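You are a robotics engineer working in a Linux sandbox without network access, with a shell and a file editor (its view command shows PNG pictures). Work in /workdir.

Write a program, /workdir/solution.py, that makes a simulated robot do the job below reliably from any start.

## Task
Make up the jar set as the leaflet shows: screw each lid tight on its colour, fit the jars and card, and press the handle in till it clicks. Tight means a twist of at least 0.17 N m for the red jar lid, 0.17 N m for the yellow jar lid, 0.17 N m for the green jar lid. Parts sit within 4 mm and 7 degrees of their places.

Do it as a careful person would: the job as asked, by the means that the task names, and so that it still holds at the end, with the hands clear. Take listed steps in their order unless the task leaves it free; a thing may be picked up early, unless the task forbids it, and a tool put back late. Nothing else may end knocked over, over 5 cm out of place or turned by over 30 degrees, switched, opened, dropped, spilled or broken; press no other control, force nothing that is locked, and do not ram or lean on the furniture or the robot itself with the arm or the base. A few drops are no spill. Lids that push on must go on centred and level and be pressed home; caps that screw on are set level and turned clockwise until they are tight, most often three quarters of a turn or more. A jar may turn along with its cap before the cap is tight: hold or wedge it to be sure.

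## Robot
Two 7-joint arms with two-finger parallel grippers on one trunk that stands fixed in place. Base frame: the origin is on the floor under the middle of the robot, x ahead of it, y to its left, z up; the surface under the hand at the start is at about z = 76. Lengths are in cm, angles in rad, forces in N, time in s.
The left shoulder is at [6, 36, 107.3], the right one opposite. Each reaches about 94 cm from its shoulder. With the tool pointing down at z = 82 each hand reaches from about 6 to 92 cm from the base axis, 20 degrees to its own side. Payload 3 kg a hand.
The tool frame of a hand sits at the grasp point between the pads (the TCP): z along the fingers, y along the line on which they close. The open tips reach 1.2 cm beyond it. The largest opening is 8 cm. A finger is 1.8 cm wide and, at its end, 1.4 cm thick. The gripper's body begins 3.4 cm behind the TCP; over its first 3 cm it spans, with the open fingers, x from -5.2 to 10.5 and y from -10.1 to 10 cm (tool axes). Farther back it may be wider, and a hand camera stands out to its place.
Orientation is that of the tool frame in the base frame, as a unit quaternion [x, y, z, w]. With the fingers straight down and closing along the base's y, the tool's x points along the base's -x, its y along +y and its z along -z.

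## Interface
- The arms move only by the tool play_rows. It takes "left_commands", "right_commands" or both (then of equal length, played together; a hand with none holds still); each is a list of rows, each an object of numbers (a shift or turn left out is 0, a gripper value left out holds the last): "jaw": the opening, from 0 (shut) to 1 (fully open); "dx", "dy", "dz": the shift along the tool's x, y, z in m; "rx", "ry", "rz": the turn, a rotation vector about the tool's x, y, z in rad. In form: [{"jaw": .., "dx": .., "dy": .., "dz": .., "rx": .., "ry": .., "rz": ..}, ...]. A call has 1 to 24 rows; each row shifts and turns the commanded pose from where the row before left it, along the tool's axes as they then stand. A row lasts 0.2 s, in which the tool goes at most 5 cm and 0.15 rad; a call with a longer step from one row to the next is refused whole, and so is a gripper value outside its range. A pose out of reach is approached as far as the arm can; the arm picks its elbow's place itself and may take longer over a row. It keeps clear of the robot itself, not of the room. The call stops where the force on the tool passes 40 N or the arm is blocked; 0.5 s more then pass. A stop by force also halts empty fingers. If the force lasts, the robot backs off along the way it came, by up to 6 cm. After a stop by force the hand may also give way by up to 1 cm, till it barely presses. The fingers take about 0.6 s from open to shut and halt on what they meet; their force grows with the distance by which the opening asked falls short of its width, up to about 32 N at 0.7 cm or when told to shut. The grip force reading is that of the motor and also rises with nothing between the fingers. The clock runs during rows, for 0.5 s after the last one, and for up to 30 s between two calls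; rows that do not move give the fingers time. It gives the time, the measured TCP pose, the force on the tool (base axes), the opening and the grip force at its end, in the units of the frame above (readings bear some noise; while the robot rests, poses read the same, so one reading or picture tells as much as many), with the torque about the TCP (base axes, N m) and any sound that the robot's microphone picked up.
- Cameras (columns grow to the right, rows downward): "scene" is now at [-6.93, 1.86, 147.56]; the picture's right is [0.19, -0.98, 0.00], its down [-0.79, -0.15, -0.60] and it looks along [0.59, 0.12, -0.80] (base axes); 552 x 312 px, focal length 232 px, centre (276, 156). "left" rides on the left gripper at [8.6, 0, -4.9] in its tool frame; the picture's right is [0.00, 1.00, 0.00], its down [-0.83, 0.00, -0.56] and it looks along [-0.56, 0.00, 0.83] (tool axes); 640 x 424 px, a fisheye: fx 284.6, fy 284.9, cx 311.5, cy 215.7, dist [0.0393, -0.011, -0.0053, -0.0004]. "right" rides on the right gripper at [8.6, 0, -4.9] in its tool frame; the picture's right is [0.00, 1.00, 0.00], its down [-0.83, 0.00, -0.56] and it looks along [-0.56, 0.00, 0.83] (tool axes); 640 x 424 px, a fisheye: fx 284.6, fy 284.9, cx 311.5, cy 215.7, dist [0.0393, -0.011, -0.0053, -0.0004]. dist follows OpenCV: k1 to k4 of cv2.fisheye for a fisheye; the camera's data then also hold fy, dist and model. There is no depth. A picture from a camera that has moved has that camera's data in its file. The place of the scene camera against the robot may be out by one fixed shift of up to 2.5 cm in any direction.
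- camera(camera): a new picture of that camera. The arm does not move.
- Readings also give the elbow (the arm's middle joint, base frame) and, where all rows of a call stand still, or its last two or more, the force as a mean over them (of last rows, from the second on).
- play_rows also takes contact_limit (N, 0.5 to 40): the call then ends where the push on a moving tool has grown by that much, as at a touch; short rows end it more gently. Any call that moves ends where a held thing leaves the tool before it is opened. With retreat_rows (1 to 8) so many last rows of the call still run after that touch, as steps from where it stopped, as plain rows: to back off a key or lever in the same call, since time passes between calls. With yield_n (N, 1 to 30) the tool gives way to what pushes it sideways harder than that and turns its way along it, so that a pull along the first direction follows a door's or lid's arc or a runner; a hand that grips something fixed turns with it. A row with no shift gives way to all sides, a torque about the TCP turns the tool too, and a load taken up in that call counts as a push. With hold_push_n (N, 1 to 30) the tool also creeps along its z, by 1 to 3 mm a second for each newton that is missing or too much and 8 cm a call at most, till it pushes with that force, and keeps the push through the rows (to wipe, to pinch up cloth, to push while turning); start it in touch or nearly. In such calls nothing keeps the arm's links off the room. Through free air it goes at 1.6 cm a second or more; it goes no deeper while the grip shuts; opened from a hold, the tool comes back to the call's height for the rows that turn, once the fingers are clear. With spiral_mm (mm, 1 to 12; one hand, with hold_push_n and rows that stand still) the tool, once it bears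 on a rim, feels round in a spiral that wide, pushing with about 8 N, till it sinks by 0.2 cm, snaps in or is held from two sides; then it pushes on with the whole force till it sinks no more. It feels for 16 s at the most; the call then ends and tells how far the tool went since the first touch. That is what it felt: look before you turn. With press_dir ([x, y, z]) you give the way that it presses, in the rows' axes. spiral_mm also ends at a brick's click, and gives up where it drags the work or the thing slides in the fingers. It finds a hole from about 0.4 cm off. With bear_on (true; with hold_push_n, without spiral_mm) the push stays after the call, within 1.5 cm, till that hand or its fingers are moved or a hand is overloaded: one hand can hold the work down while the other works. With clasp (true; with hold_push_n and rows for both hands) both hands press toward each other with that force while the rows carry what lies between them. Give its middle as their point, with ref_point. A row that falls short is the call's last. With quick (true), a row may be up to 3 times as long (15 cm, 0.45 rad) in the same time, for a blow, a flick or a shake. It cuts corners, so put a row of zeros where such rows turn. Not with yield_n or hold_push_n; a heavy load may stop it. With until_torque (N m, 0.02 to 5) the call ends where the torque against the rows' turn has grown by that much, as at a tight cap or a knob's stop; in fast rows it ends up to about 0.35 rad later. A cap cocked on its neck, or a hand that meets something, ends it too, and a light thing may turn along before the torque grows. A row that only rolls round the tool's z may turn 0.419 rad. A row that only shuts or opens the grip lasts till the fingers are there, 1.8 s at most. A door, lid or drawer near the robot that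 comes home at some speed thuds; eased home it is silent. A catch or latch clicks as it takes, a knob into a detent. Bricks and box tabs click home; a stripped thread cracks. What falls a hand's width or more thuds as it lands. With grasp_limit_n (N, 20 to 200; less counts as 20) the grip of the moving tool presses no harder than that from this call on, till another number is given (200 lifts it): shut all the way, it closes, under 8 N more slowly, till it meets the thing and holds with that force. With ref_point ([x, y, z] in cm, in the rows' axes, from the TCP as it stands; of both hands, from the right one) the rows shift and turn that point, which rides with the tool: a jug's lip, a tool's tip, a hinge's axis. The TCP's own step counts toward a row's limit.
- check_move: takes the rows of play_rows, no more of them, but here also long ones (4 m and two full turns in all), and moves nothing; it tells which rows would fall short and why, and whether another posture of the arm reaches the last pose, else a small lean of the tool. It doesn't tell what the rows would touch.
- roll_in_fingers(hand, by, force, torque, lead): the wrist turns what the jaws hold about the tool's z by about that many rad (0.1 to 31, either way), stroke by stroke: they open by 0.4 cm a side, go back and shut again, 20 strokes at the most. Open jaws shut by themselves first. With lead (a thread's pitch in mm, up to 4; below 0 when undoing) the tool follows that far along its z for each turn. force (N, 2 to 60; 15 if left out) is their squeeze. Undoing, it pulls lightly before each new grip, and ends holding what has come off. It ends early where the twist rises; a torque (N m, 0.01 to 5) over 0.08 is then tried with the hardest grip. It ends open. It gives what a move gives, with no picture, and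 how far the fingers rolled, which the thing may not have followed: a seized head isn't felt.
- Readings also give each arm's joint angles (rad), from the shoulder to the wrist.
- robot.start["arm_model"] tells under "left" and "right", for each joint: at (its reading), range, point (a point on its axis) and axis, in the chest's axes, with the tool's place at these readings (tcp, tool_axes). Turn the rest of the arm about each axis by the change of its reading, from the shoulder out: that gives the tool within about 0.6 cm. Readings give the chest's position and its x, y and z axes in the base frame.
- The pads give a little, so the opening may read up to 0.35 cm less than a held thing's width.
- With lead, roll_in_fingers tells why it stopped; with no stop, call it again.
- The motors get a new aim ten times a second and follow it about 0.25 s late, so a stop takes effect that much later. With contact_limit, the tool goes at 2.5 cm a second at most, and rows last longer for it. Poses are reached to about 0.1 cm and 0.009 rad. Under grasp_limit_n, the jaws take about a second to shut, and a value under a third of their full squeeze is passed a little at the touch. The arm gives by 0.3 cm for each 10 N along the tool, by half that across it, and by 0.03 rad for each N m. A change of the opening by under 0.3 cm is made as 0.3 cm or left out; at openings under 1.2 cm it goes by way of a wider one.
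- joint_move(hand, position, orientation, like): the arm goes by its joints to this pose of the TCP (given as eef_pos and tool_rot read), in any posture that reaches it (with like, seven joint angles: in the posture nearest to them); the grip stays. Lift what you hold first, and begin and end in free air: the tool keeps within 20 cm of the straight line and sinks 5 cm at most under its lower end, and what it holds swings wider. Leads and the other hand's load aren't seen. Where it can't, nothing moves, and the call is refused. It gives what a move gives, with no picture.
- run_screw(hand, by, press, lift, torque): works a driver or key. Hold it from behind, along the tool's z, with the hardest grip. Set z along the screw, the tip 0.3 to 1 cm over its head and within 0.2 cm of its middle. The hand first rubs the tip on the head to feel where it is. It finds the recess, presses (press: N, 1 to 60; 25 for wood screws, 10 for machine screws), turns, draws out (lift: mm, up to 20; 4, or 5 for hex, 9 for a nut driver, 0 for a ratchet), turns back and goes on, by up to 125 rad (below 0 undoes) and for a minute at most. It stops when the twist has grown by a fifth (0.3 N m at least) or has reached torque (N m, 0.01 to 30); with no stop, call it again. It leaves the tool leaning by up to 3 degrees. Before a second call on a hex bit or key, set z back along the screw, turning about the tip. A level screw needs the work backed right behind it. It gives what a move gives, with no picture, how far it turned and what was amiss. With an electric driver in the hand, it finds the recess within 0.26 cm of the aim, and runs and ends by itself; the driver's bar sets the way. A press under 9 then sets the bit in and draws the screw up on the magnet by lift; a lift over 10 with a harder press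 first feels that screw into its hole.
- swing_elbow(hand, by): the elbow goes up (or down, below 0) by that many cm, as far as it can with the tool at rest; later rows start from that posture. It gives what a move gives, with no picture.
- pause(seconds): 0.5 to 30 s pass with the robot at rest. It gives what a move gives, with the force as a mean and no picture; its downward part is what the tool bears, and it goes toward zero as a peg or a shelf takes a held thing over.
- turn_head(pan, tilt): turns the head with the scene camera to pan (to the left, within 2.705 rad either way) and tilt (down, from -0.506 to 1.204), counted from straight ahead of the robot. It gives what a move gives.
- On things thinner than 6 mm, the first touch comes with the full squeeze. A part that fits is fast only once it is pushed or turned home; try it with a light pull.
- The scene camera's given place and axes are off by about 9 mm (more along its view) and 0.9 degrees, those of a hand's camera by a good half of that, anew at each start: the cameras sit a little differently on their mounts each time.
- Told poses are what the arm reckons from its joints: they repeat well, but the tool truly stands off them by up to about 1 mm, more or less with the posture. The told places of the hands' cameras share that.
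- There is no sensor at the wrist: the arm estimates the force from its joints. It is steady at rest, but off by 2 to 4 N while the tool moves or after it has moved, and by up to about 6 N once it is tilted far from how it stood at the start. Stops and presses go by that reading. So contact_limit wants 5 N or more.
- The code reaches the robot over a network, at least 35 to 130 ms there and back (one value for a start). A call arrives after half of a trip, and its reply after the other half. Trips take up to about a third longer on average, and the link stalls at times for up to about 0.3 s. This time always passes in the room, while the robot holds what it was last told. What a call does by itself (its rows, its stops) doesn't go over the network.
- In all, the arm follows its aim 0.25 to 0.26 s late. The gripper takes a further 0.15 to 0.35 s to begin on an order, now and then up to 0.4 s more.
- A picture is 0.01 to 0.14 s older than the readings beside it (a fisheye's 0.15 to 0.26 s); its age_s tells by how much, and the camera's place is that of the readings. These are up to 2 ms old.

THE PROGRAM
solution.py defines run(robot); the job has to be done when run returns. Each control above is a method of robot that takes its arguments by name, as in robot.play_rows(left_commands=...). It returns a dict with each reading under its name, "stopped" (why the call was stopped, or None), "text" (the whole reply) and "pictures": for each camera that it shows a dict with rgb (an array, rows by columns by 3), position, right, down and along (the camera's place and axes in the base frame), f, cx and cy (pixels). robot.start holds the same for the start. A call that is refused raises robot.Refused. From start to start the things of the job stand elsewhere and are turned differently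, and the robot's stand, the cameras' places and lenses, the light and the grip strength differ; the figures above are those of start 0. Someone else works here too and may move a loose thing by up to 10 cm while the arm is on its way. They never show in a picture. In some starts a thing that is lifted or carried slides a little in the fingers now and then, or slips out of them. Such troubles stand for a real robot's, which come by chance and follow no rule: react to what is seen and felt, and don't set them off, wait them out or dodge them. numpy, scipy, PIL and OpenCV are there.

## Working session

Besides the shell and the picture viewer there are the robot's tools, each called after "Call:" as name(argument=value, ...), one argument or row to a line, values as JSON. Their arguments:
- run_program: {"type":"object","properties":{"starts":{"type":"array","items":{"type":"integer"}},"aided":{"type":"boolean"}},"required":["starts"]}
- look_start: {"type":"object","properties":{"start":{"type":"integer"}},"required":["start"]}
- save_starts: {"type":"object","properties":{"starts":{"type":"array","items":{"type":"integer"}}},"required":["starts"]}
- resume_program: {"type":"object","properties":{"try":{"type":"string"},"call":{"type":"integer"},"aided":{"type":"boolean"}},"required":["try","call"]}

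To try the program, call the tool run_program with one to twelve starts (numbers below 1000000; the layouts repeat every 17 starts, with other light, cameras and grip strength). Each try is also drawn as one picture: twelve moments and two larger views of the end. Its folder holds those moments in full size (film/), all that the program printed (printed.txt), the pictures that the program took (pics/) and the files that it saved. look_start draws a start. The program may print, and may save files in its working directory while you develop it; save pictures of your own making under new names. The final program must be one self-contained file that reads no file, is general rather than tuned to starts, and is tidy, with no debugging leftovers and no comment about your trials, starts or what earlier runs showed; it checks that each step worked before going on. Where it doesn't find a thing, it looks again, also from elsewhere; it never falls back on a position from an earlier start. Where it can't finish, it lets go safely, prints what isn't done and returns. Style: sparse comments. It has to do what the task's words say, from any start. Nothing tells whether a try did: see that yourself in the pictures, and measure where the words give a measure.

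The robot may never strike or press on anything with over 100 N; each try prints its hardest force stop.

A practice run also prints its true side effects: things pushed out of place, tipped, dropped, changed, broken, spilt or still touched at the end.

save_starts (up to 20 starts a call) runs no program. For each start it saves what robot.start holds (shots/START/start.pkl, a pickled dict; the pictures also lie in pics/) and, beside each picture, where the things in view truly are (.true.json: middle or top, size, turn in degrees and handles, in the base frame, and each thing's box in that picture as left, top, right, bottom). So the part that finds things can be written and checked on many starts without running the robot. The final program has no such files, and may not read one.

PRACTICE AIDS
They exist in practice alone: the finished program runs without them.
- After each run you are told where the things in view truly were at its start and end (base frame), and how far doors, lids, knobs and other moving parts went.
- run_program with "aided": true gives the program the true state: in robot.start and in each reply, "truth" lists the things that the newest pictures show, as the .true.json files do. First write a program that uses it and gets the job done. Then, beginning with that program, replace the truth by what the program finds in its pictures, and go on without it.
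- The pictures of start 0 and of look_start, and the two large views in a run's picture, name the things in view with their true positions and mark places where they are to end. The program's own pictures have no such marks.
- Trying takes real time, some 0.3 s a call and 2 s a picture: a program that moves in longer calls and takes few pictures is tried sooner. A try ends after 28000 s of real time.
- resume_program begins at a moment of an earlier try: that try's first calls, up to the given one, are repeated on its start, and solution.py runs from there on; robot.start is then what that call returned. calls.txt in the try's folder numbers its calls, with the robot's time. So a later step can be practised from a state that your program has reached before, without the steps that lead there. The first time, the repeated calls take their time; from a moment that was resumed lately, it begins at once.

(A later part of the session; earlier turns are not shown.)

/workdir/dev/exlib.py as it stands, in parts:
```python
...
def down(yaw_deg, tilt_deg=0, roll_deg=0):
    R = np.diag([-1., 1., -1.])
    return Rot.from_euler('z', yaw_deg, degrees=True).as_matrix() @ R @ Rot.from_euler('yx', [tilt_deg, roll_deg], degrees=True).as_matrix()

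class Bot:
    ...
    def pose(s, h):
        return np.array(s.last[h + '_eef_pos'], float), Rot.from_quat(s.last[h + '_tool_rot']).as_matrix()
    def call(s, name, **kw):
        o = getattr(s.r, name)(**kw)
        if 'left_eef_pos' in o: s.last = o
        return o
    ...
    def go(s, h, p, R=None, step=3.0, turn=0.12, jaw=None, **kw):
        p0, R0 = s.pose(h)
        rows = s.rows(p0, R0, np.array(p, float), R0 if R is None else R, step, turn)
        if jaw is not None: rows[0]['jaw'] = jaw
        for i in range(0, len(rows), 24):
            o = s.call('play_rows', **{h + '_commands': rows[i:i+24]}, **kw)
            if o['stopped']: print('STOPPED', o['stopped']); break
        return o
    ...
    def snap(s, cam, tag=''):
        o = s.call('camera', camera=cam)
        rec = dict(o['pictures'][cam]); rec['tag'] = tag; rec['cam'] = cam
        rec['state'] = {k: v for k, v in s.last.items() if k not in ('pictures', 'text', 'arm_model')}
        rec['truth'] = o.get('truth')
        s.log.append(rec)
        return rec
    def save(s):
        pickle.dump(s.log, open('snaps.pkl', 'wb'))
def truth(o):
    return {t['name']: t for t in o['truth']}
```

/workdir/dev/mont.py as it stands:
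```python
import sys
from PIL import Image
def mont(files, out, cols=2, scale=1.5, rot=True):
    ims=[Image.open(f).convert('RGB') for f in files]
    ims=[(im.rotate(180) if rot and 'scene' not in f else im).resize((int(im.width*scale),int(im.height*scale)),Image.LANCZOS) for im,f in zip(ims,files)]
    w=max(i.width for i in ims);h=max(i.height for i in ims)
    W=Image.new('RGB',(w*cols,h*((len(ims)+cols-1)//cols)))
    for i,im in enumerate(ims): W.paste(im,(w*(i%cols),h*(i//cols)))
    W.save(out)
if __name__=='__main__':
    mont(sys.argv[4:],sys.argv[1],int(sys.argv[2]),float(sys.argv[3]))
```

View /workdir/tmp/a.png

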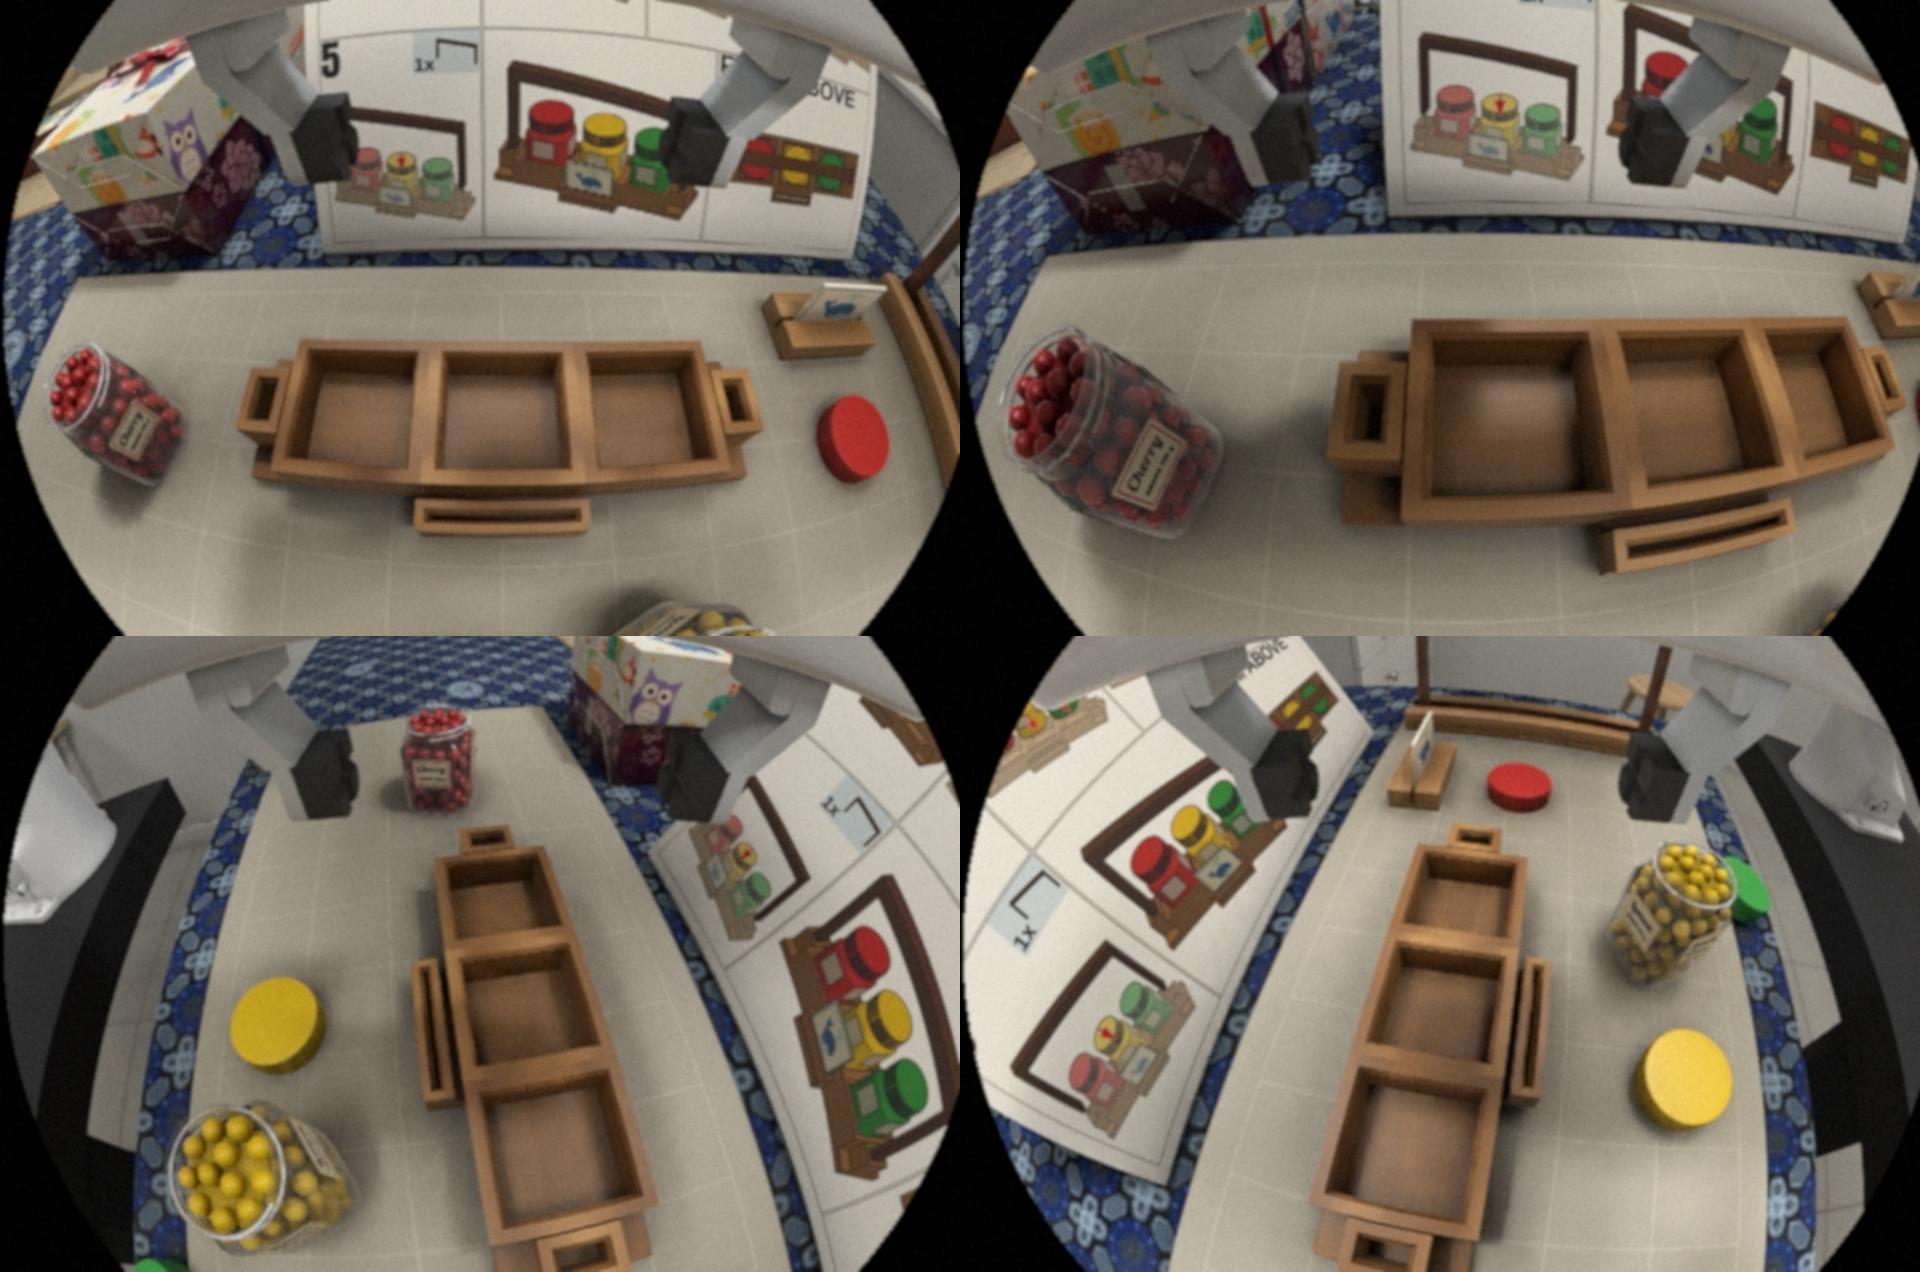

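View /workdir/runs/003_start0/film.png

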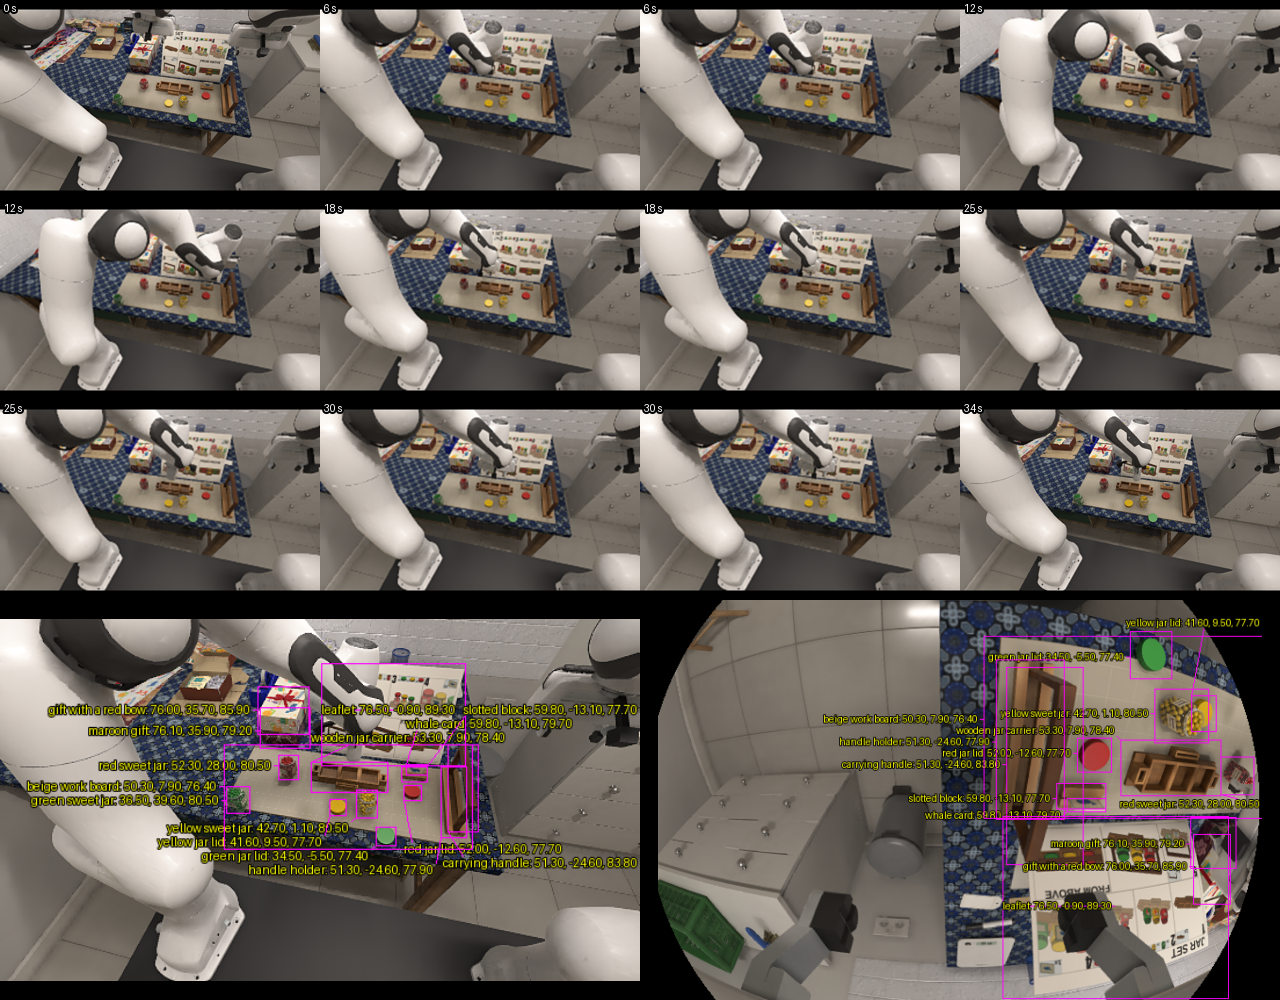

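```bash
cd /workdir; cat > dev/camlib.py <<'EOF'
import numpy as np, cv2, pickle
from scipy.spatial.transform import Rotation as Rot
from scipy.optimize import least_squares
class View:
    def __init__(s, pic, fix=None):
        s.pic = pic; s.rgb = pic['rgb']
        s.p0 = np.array(pic['position'], float)
        R = np.stack([pic['right'], pic['down'], pic['along']], 1).astype(float)
        u, _, vt = np.linalg.svd(R); s.R0 = u @ vt
        s.f = np.array([pic['f'], pic.get('fy', pic['f'])]); s.c = np.array([pic['cx'], pic['cy']])
        s.k = pic.get('dist')
        s.set(np.zeros(6) if fix is None else fix)
    def set(s, fix):
        s.p = s.p0 + s.R0 @ fix[:3]; s.R = s.R0 @ Rot.from_rotvec(fix[3:6]).as_matrix()
    def dist(s, t):
        k = s.k; q = t * t
        return t * (1 + q * (k[0] + q * (k[1] + q * (k[2] + q * k[3]))))
    def project(s, P):
        c = (np.asarray(P, float) - s.p) @ s.R
        r = np.hypot(c[..., 0], c[..., 1]) + 1e-9
        t = np.arctan2(r, c[..., 2])
        if s.k is None: m = np.tan(np.minimum(t, 1.5))
        else: m = np.where(t < 1.3, s.dist(np.minimum(t, 1.3)), t + 0.5)
        return c[..., :2] * (m / r)[..., None] * s.f + s.c
    def rays(s, uv):
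        m = (np.asarray(uv, float) - s.c) / s.f
        d = np.hypot(m[..., 0], m[..., 1]) + 1e-9
        if s.k is None: t = np.arctan(d)
        else:
            tt = np.linspace(0, 1.35, 1000); t = np.interp(d, s.dist(tt), tt)
        return np.concatenate([m * (np.sin(t) / d)[..., None], np.cos(t)[..., None]], -1) @ s.R.T
    def onplane(s, uv, z):
        d = s.rays(uv)
        return s.p + d * ((z - s.p[2]) / np.minimum(d[..., 2], -1e-3))[..., None]
    def ortho(s, x0, x1, y0, y1, z, res, img=None):
        xs = np.arange(x1, x0, -res); ys = np.arange(y1, y0, -res)
        P = np.stack(np.broadcast_arrays(xs[:, None], ys[None, :], z), -1)
        uv = s.project(P).astype(np.float32)
        return cv2.remap(s.rgb if img is None else img, uv[..., 0], uv[..., 1], cv2.INTER_CUBIC), uv
EOF
cat > dev/ex2.py <<'EOF'
def run(robot):
    b = Bot(robot)
    T = truth(robot.start)
    def view(h, p, R, tag):
        b.go(h, p, R, step=4); b.call('pause', seconds=0.5); b.snap(h, tag)
    b.go('right', [35, -45, 110], down(0))
    for p, yaw, tilt in (([48, 45, 102], 0, 0), ([48, 45, 102], 70, 0), ([48, 45, 102], 140, 0), ([40, 55, 88], 140, 0), ([45, 60, 84], 60, 0), ([45, 60, 84], -30, 0), ([45, 55, 95], -100, 0), ([45, 55, 95], 0, 25), ([50, 50, 95], 0, -20)):
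        view('left', p, down(yaw, tilt), 'cal')
    jx, jy, _ = T['red sweet jar']['centre']
    for yaw in (-107, -17, 73, 163):
        c, s_ = math.cos(math.radians(yaw)), math.sin(math.radians(yaw))
        b.go('left', b.pose('left')[0] * [1, 1, 0] + [0, 0, 95], down(yaw - 45))
        view('left', [jx - 4 * c, jy - 4 * s_, 88], down(yaw), 'jar')
    b.go('left', [50, 25, 97], down(80)); 
    cx, cy, _ = T['wooden jar carrier']['centre']
    for p, yaw in (([cx, cy + 8.6, 88], 90), ([cx + 5, cy + 11, 86], 0), ([cx + 5, cy, 86], 0), ([cx + 5, cy - 11, 88], 0), ([cx, cy - 8.6, 95], -90)):
        view('left', p, down(yaw), 'carrier')
    b.go('left', [45, 45, 105], down(0))
    for p, yaw, tilt in (([45, -25, 105], 0, 0), ([45, -5, 100], 60, 0), ([45, 5, 100], 0, 0), ([45, 0, 96], -70, 0), ([50, -5, 96], -140, 0), ([50, -15, 96], -90, 0), ([42, -10, 88], -90, -20), ([50, -10, 96], -90, 0), ([58, -8, 88], -90, 0), ([58, -10, 96], -90, 0), ([55, -13, 94], -179, 0), ([55, -13, 94], -90, 0), ([55, -13, 94], 0, 0), ([55, -24.6, 95], 0, 0), ([40, -24.6, 95], 0, -20)):
        view('right', p, down(yaw, tilt), 'r')
    b.save()
EOF
cat dev/exlib.py dev/ex2.py > solution.py
```

```text
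(no output)
```

Call:
run_program(
  starts=[0],
  aided=true,
)

```text
start 0: the program ran to its end; ended at 136 s after 106 calls; force stops 0; side effects: none; picture: runs/004_start0/film.png
truly, at the start (base frame, cm): wooden jar carrier middle [53.3, 7.9, 78.4], turned -90.0 degrees; red sweet jar middle [52.3, 28.0, 80.5], turned -107.0 degrees; yellow sweet jar middle [42.7, 1.1, 80.5], turned 119.0 degrees; green sweet jar middle [36.5, 39.6, 80.5], turned -97.0 degrees; whale card middle [59.8, -13.1, 79.7], turned -90.0 degrees; red jar lid middle [52.0, -12.6, 77.7], turned 91.0 degrees; yellow jar lid middle [41.6, 9.5, 77.7], turned 118.0 degrees; green jar lid middle [34.5, -5.5, 77.4], turned 179.0 degrees; carrying handle middle [51.3, -24.6, 83.8], turned 0.0 degrees; gift with a red bow middle [76.0, 35.7, 85.9], turned -89.0 degrees; handle holder middle [51.3, -24.6, 77.9], turned 0.0 degrees; slotted block middle [59.8, -13.1, 77.7], turned -90.0 degrees; beige work board middle [50.3, 7.9, 76.4], turned -90.0 degrees; leaflet middle [76.5, -0.9, 89.3], turned -89.0 degrees; maroon gift middle [76.1, 35.9, 79.2], turned -91.0 degrees
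truly, at the end (base frame, cm): wooden jar carrier middle [53.3, 7.9, 78.4], turned -90.0 degrees; red sweet jar middle [52.3, 28.0, 80.5], turned -107.0 degrees; yellow sweet jar middle [42.7, 1.1, 80.5], turned 119.0 degrees; green sweet jar middle [36.5, 39.6, 80.5], turned -97.0 degrees; whale card middle [59.8, -13.1, 79.7], turned -90.0 degrees; red jar lid middle [52.0, -12.6, 77.7], turned 91.0 degrees; yellow jar lid middle [41.6, 9.5, 77.7], turned 118.0 degrees; green jar lid middle [34.5, -5.5, 77.4], turned 179.0 degrees; carrying handle middle [51.3, -24.6, 83.8], turned 0.0 degrees; handle holder middle [51.3, -24.6, 77.9], turned 0.0 degrees; slotted block middle [59.8, -13.1, 77.7], turned -90.0 degrees; gift with a red bow middle [76.0, 35.7, 85.9], turned -89.0 degrees; beige work board middle [50.3, 7.9, 76.4], turned -90.0 degrees; maroon gift middle [76.1, 35.9, 79.2], turned -91.0 degrees; leaflet middle [76.5, -0.9, 89.3], turned -89.0 degrees
truly, parts that move: lower blank right front tab turns from 90 (shut) to 0 (open) degrees: -0 at the start, -0 to -0 on the way, -0 at the end; upper blank right front tab turns from 90 (shut) to 0 (open) degrees: -0 at the start, -0 to -0 on the way, -0 at the end; upper blank front wall turns from 90 (shut) to 0 (open) degrees: 0 at the start, 0 to 0 on the way, 0 at the end; lower blank front wall turns from 90 (shut) to 0 (open) degrees: 0 at the start, 0 to 0 on the way, 0 at the end
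```

```bash
cd /workdir; cat runs/004_start0/printed.txt; F=($(ls runs/004_start0/pics/*left.png)); python3 dev/mont.py tmp/a.png 2 1.5 ${F[@]:10:4}; F=($(ls runs/004_start0/pics/*right.png)); python3 dev/mont.py tmp/b.png 3 1 ${F[@]:7:9}
```

```text
(no output)
```

View /workdir/tmp/a.png

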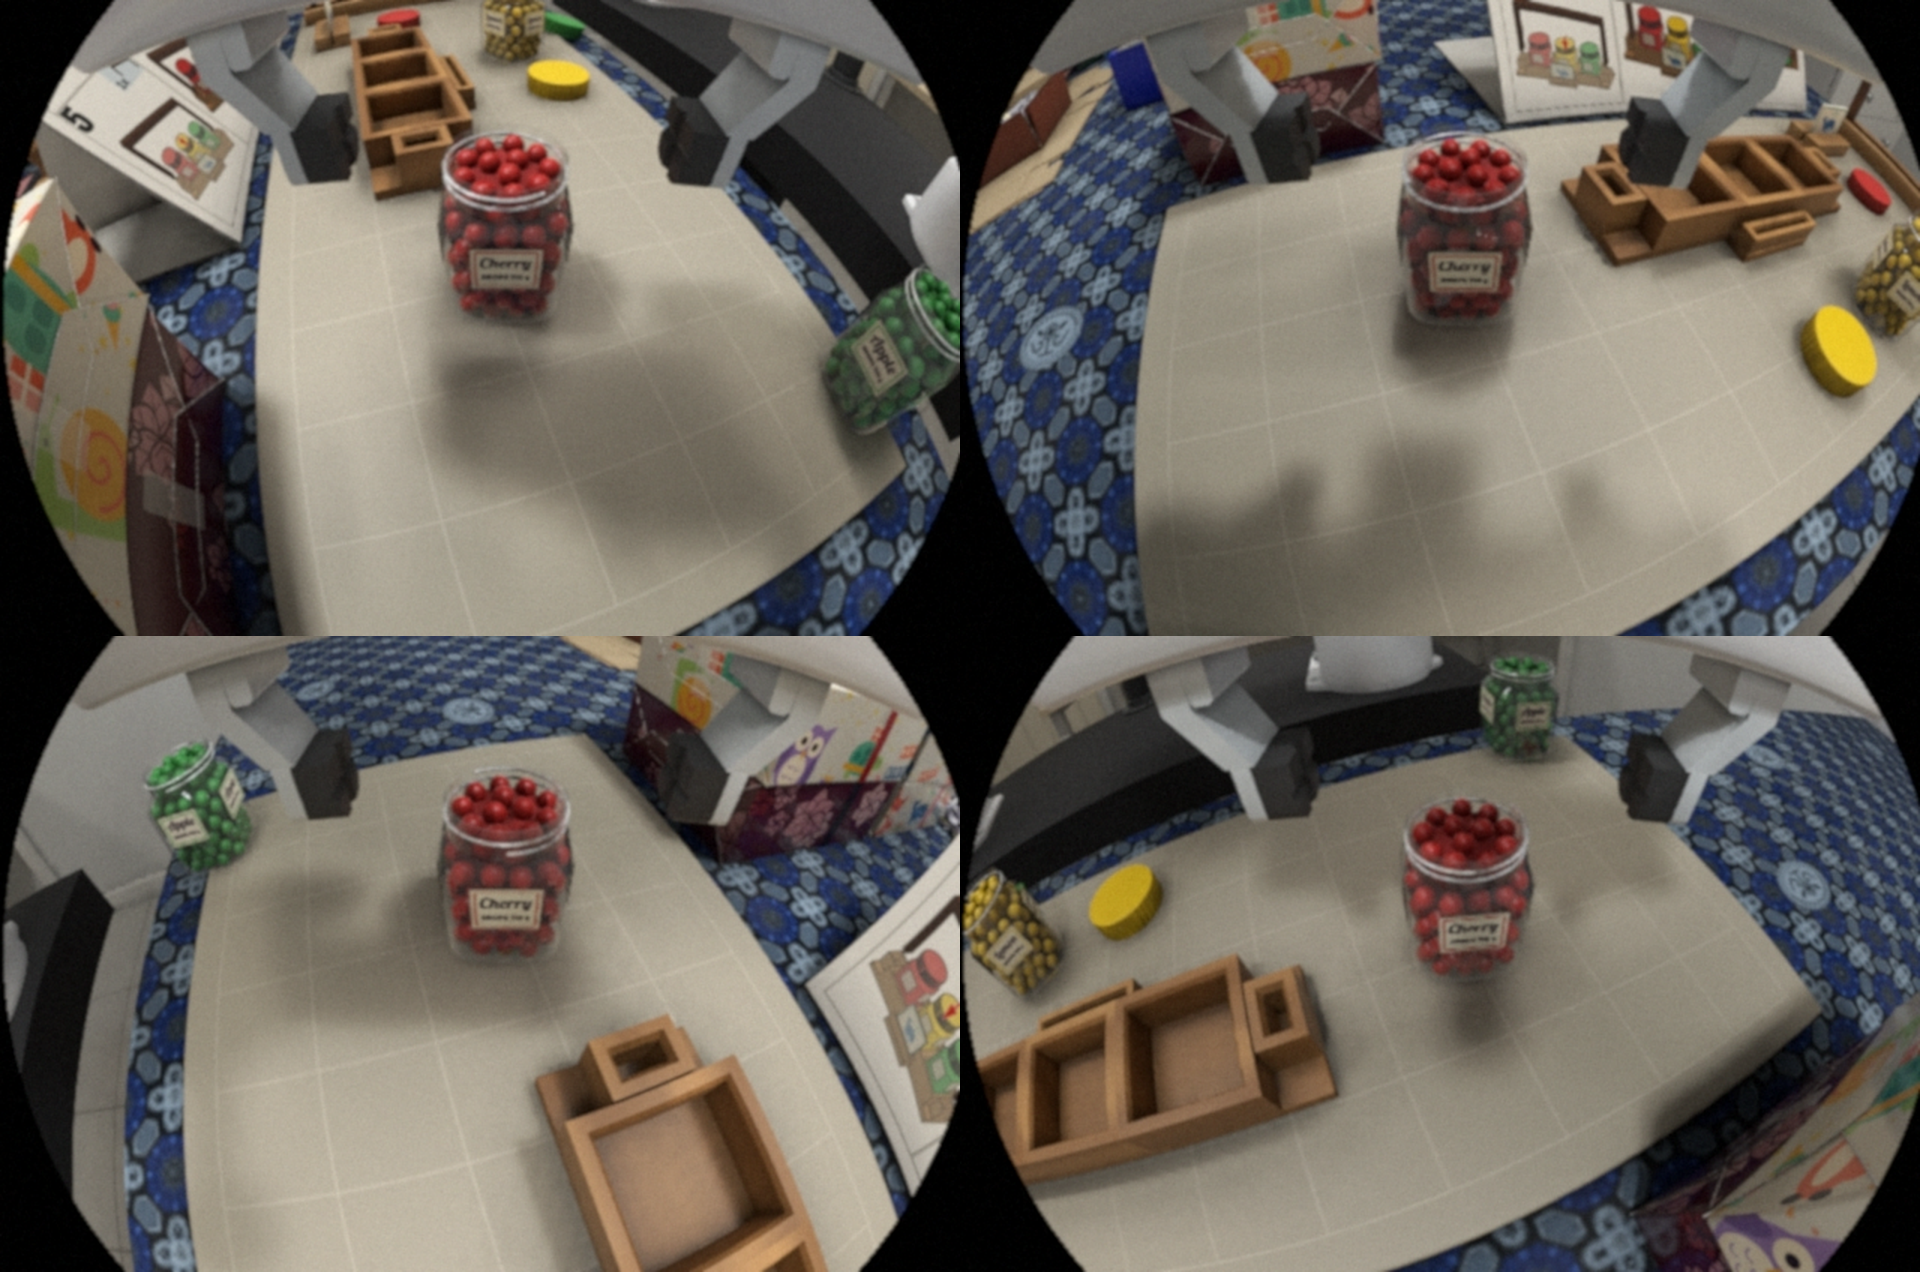

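View /workdir/tmp/b.png

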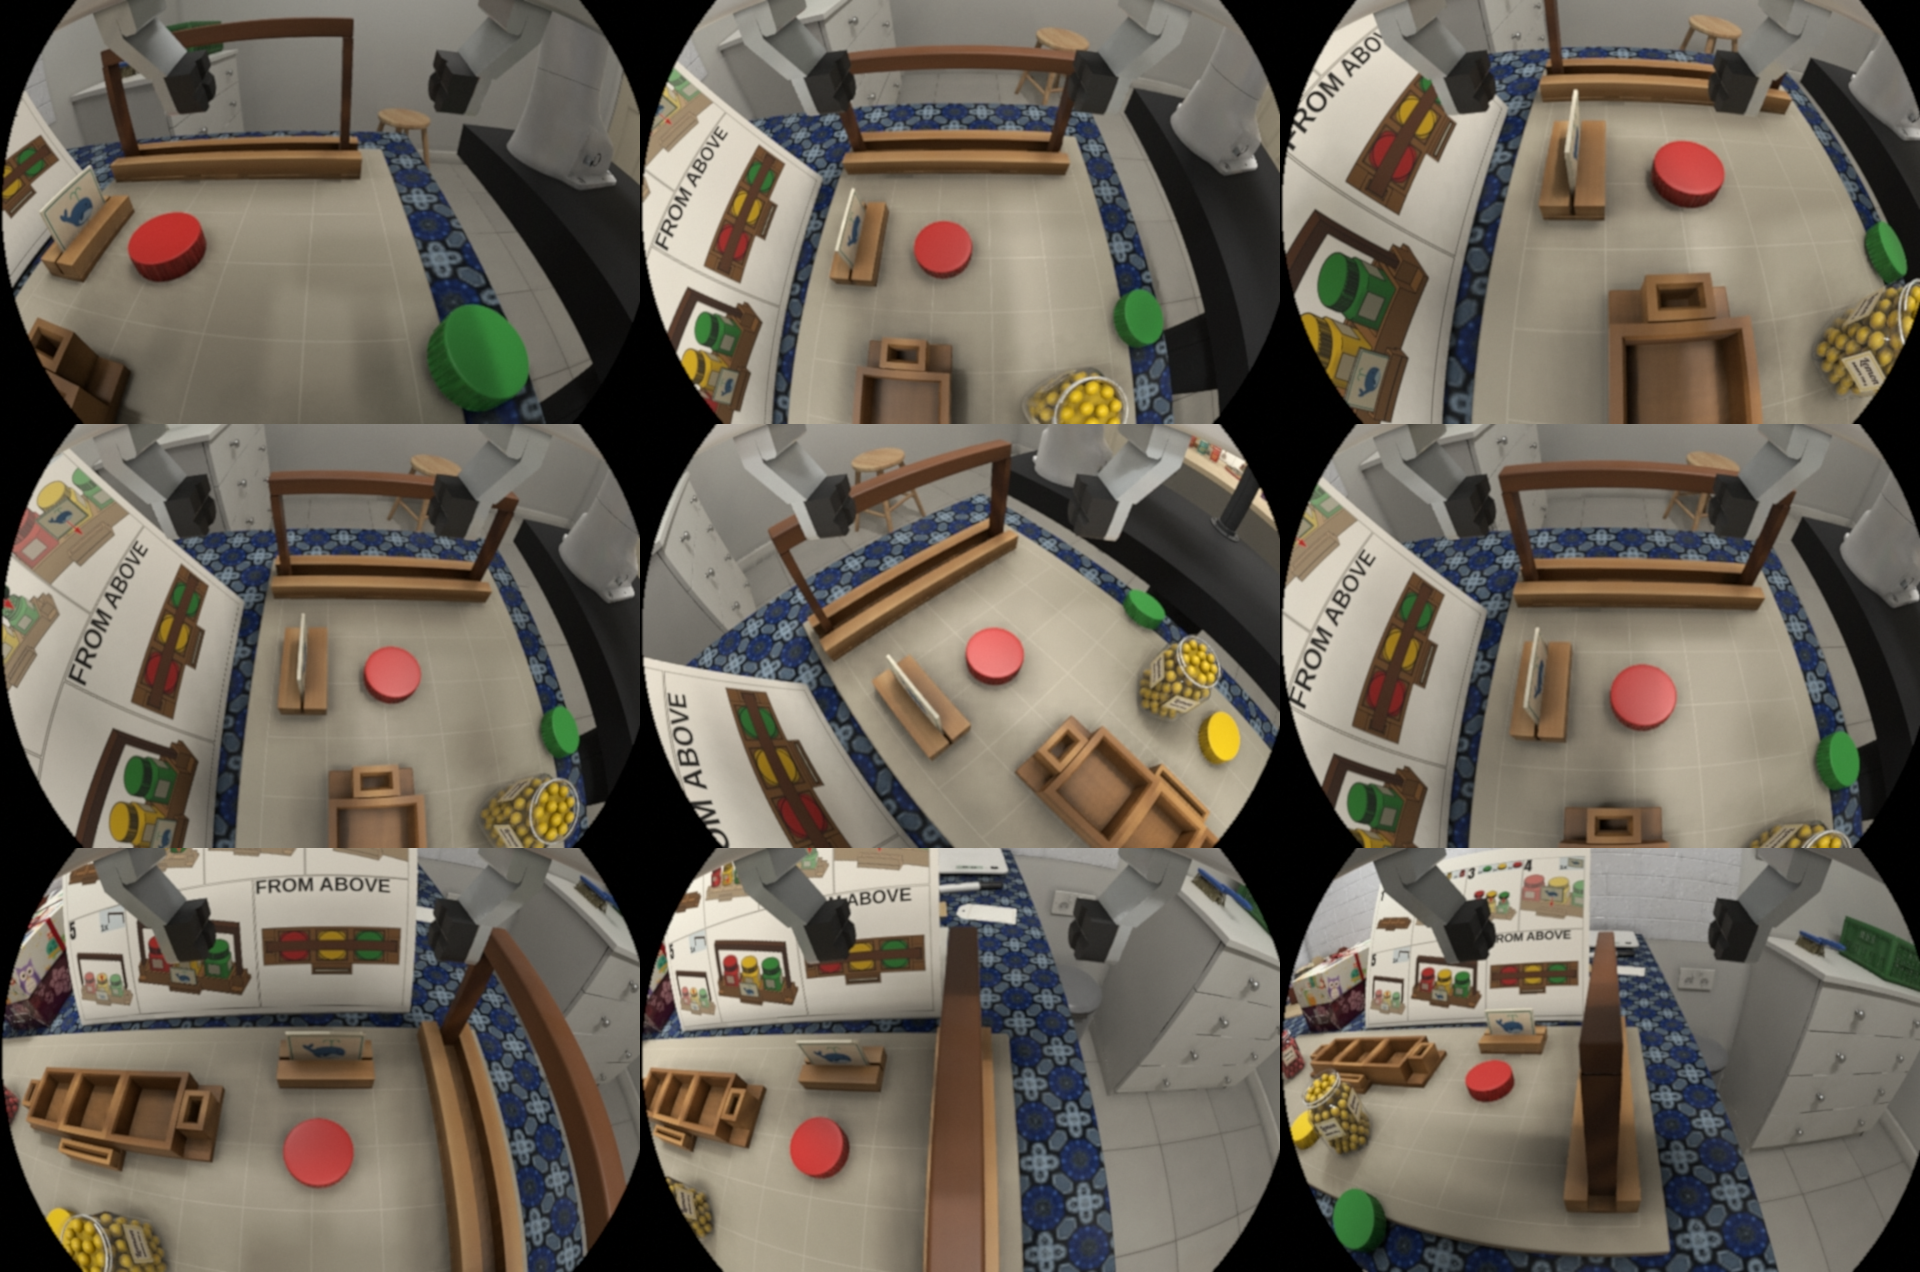

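```bash
cd /workdir; cat > dev/cal1.py <<'EOF'
import sys; sys.path.insert(0,'dev')
from camlib import *
import time
def hand_mask():
    m = np.zeros((424, 640), np.uint8)
    cv2.circle(m, (312, 216), 300, 255, -1)
    m[372:] = 0
    cv2.fillPoly(m, [np.array([[135,285],[235,285],[235,380],[60,380]]), np.array([[390,285],[490,285],[560,380],[390,380]])], 0)
    m[:3] = 0
    return m
HM = hand_mask()
def cloth(rgb):
    f = cv2.GaussianBlur(rgb.astype(np.float32), (0,0), 2)
    return ((f[...,2] + 5) / (f[...,0] + 5) > 1.25).astype(np.uint8)
def matches(views, z, win, res=0.2, half=12):
    box = (20, 110, -50, 90)
    O = []
    for v in views:
        g = cv2.cvtColor(v.rgb, cv2.COLOR_RGB2GRAY).astype(np.float32)
        o, uv = v.ortho(*box, z, res, g)
        ok = cv2.remap(cloth(v.rgb) * (HM > 0), uv[...,0], uv[...,1], cv2.INTER_NEAREST).astype(np.float32)
        X = box[1] - res*np.arange(o.shape[0])[:,None]; Y = box[3] - res*np.arange(o.shape[1])[None]
        ok *= np.hypot(X - v.p[0], Y - v.p[1]) < 1.5 * (v.p[2] - z)
        O.append((cv2.GaussianBlur(o, (0,0), 1.0), cv2.blur(ok, (2*half+1,)*2) > 0.93))
    out = []; w = int(win / res)
    for i in range(len(views)):
        for j in range(i+1, len(views)):
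            both = O[i][1] & O[j][1]
            both[:half+w+1] = 0; both[-half-w-1:] = 0; both[:, :half+w+1] = 0; both[:, -half-w-1:] = 0
            pts = np.argwhere(both[::8, ::8]) * 8
            if len(pts) > 60: pts = pts[np.linspace(0, len(pts)-1, 60).astype(int)]
            for r, c in pts:
                m = cv2.matchTemplate(O[j][0][r-half-w:r+half+w+1, c-half-w:c+half+w+1], O[i][0][r-half:r+half+1, c-half:c+half+1], cv2.TM_CCOEFF_NORMED)
                a, b = np.unravel_index(m.argmax(), m.shape)
                if m[a,b] < 0.8 or not (0 < a < 2*w and 0 < b < 2*w): continue
                da = 0.5*(m[a-1,b]-m[a+1,b])/(m[a-1,b]-2*m[a,b]+m[a+1,b]); db = 0.5*(m[a,b-1]-m[a,b+1])/(m[a,b-1]-2*m[a,b]+m[a,b+1])
                P = np.array([box[1]-r*res, box[3]-c*res, z]); Q = P - res*np.array([a-w+da, b-w+db, 0])
                out.append((i, j, *views[i].project(P), *views[j].project(Q)))
    return np.array(out)
def calibrate(pics, freez=True, verbose=True, sp=0.04, sr=0.0008):
    views = [View(p) for p in pics]; n = len(views)
    x = np.zeros(7 + 6*n)
    for win in (2.0, 0.8, 0.6):
        M = matches(views, 76 + x[6], win)
        I, J = M[:,0].astype(int), M[:,1].astype(int)
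        ci = np.zeros((len(M),3)); cj = ci.copy()
        for k, v in enumerate(views):
            ci[I==k] = v.rays(M[I==k, 2:4]) @ v.R; cj[J==k] = v.rays(M[J==k, 4:6]) @ v.R
        def resid(x):
            for k, v in enumerate(views): v.set(x[:6] + x[7+6*k:13+6*k])
            R = np.array([v.R for v in views]); p = np.array([v.p for v in views])
            def hit(K, c):
                d = np.einsum('nij,nj->ni', R[K], c)
                return p[K] + d * ((76 + x[6] - p[K,2]) / d[:,2])[:,None]
            e = (hit(I, ci) - hit(J, cj))[:, :2]
            return np.concatenate([e.ravel() / 0.1, x[:3] / 0.7, x[3:6] / 0.012, [x[6] / (0.5 if freez else 0.005)], (x[7:].reshape(n,6) / ([sp]*3 + [sr]*3)).ravel()])
        s = least_squares(resid, x, loss='soft_l1', x_scale=np.r_[[1]*3,[.02]*3,1,([1]*3+[.02]*3)*n]); x = s.x
        e = resid(x)[:2*len(M)] * 0.1
        if verbose: print(win, len(M), 'med', np.median(np.abs(e)).round(3), x[:3].round(3), np.degrees(x[3:6]).round(3), x[6].round(3))
    if verbose: print(np.c_[x[7:].reshape(n,6)[:,:3], np.degrees(x[7:].reshape(n,6)[:,3:])].round(2))
    return x, views
if __name__ == '__main__':
    S = pickle.load(open('runs/004_start0/snaps.pkl','rb'))
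    out = {}
    for cam in ('left','right'):
        pics = [s for s in S if s['cam']==cam]
        if cam == 'left':
            calibrate(pics[:9], False, sp=0.001, sr=0.00002)
        t=time.time(); x, views = calibrate(pics, False); print(time.time()-t)
        out[cam] = x
    pickle.dump(out, open('tmp/cal004.pkl','wb'))
    v = View([s for s in S if s['cam']=='left'][0], out['left'][:6])
    cv2.imwrite('tmp/a.png', v.ortho(20,90,0,90,76,0.1)[0][...,::-1])
EOF
python3 dev/cal1.py
```

```text
2.0 286 med 0.018 [ 0.466 -0.065 -0.353] [-0.524  0.327 -0.225] 0.001
0.8 340 med 0.015 [ 0.454 -0.08  -0.34 ] [-0.538  0.322 -0.195] 0.001
0.6 347 med 0.015 [ 0.456 -0.081 -0.344] [-0.542  0.322 -0.195] 0.001
[[-0.  0.  0. -0. -0.  0.]
 [ 0. -0.  0.  0.  0. -0.]
 [-0.  0. -0. -0. -0. -0.]
 [-0. -0. -0.  0. -0.  0.]
 [ 0. -0.  0. -0.  0. -0.]
 [-0. -0.  0.  0. -0. -0.]
 [-0. -0.  0.  0. -0. -0.]
 [-0.  0.  0. -0. -0.  0.]
 [-0. -0.  0.  0. -0. -0.]]
2.0 287 med 0.01 [ 0.431 -0.097 -0.282] [-0.535  0.362 -0.216] 0.0
0.8 336 med 0.008 [ 0.441 -0.106 -0.311] [-0.557  0.313 -0.139] 0.0
0.6 344 med 0.008 [ 0.44  -0.106 -0.314] [-0.555  0.31  -0.137] 0.0
[[ 0.01  0.01  0.02  0.01  0.01  0.02]
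 [ 0.02 -0.    0.    0.    0.03 -0.  ]
 [ 0.02  0.01 -0.03 -0.   -0.   -0.01]
 [-0.01 -0.01 -0.01  0.   -0.01  0.01]
 [-0.   -0.    0.    0.   -0.   -0.  ]
 [-0.01 -0.03  0.01  0.01 -0.01 -0.01]
 [-0.01 -0.01  0.    0.   -0.01  0.  ]
 [-0.01  0.03 -0.01 -0.02 -0.    0.  ]
 [ 0.   -0.01  0.   -0.    0.   -0.01]
 [ 0.    0.    0.    0.    0.    0.  ]
 [ 0.    0.    0.    0.    0.    0.  ]
 [ 0.    0.    0.    0.    0.    0.  ]
 [ 0.    0.    0.    0.    0.    0.  ]
 [ 0.    0.    0.    0.    0.    0.  ]
 [ 0.    0.    0.    0.    0.    0.  ]
 [ 0.    0.    0.    0.    0.    0.  ]
 [ 0.    0.    0.    0.    0.    0.  ]
 [ 0.    0.    0.    0.    0.    0.  ]]
2.788017511367798Traceback (most recent call last):
  File "/workdir/dev/cal1.py", line 69, in <module>
    t=time.time(); x, views = calibrate(pics, False); print(time.time()-t)
                              ~~~~~~~~~^^^^^^^^^^^^^
  File "/workdir/dev/cal1.py", line 45, in calibrate
    I, J = M[:,0].astype(int), M[:,1].astype(int)
           ~^^^^^
IndexError: too many indices for array: array is 1-dimensional, but 2 were indexed
```

```bash
cd /workdir; sed -i 's/def matches(views, z, win, res=0.2, half=12)/def matches(views, z, win, res=0.2, half=8)/; s/> 1.25).astype/> 1.1).astype/; s/both\[::8, ::8\]) \* 8/both[::5, ::5]) * 5/; s/if verbose: print(np.c_/if verbose>1: print(np.c_/' dev/cal1.py; python3 dev/cal1.py
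cat > dev/meas.py <<'EOF'
import sys; sys.path.insert(0,'dev')
from camlib import *
S = pickle.load(open('runs/004_start0/snaps.pkl','rb')); C = pickle.load(open('tmp/cal004.pkl','rb'))
V = {c: [View(s, C[c][:6]) for s in S if s['cam']==c] for c in C}
def plane(v, o, ax, ay, xr, yr, res=0.02, grid=1.0, gamma=0.7):
    xs = np.arange(xr[0], xr[1], res); ys = np.arange(yr[1], yr[0], -res)
    P = np.array(o,float) + xs[None,:,None]*np.array(ax,float) + ys[:,None,None]*np.array(ay,float)
    uv = v.project(P).astype(np.float32)
    im = cv2.remap(v.rgb, uv[...,0], uv[...,1], cv2.INTER_CUBIC)
    im = (255*(im/255.)**gamma).astype(np.uint8)[...,::-1].copy()
    for x in np.arange(np.ceil(xr[0]), xr[1], grid):
        c = int(round((x-xr[0])/res))
        for y in np.arange(np.ceil(yr[0]), yr[1], grid):
            r = int(round((yr[1]-y)/res)); cv2.drawMarker(im,(c,r),(255,255,0),cv2.MARKER_CROSS,7,1)
        cv2.putText(im,'%g'%x,(c-6,12),0,0.4,(255,0,0),1)
    for y in np.arange(np.ceil(yr[0]), yr[1], grid): cv2.putText(im,'%g'%y,(0,int((yr[1]-y)/res)+4),0,0.4,(255,0,0),1)
    return im
if __name__=='__main__':
    L = V['left']; c = np.array([53.3,7.9,76.9])
    ims = [plane(L[k], c+[0,0,2.5], [0,-1,0],[1,0,0],(-13,13),(-5,5),res=0.02) for k in (14,15,16)]
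    cv2.imwrite('tmp/a.png', np.vstack(ims))
EOF
python3 dev/meas.py
```

```text
2.0 2116 med 0.02 [ 0.415 -0.113 -0.322] [-0.609  0.347 -0.128] 0.059
0.8 2124 med 0.017 [ 0.416 -0.118 -0.323] [-0.612  0.346 -0.13 ] 0.052
0.6 2124 med 0.017 [ 0.416 -0.118 -0.324] [-0.613  0.345 -0.13 ] 0.052
2.0 2657 med 0.013 [ 0.441 -0.136 -0.233] [-0.551  0.245 -0.102] 0.0
0.8 2685 med 0.011 [ 0.442 -0.136 -0.249] [-0.554  0.278 -0.14 ] 0.0
0.6 2702 med 0.011 [ 0.44  -0.138 -0.25 ] [-0.56   0.277 -0.144] 0.0
8.097349166870117
2.0 2307 med 0.013 [-0.201 -0.1    0.337] [-0.2   -0.113 -0.392] -0.0
0.8 2217 med 0.011 [-0.225 -0.098  0.317] [-0.207 -0.088 -0.41 ] 0.0
0.6 2214 med 0.011 [-0.226 -0.098  0.318] [-0.209 -0.087 -0.411] 0.0
4.580777168273926
```

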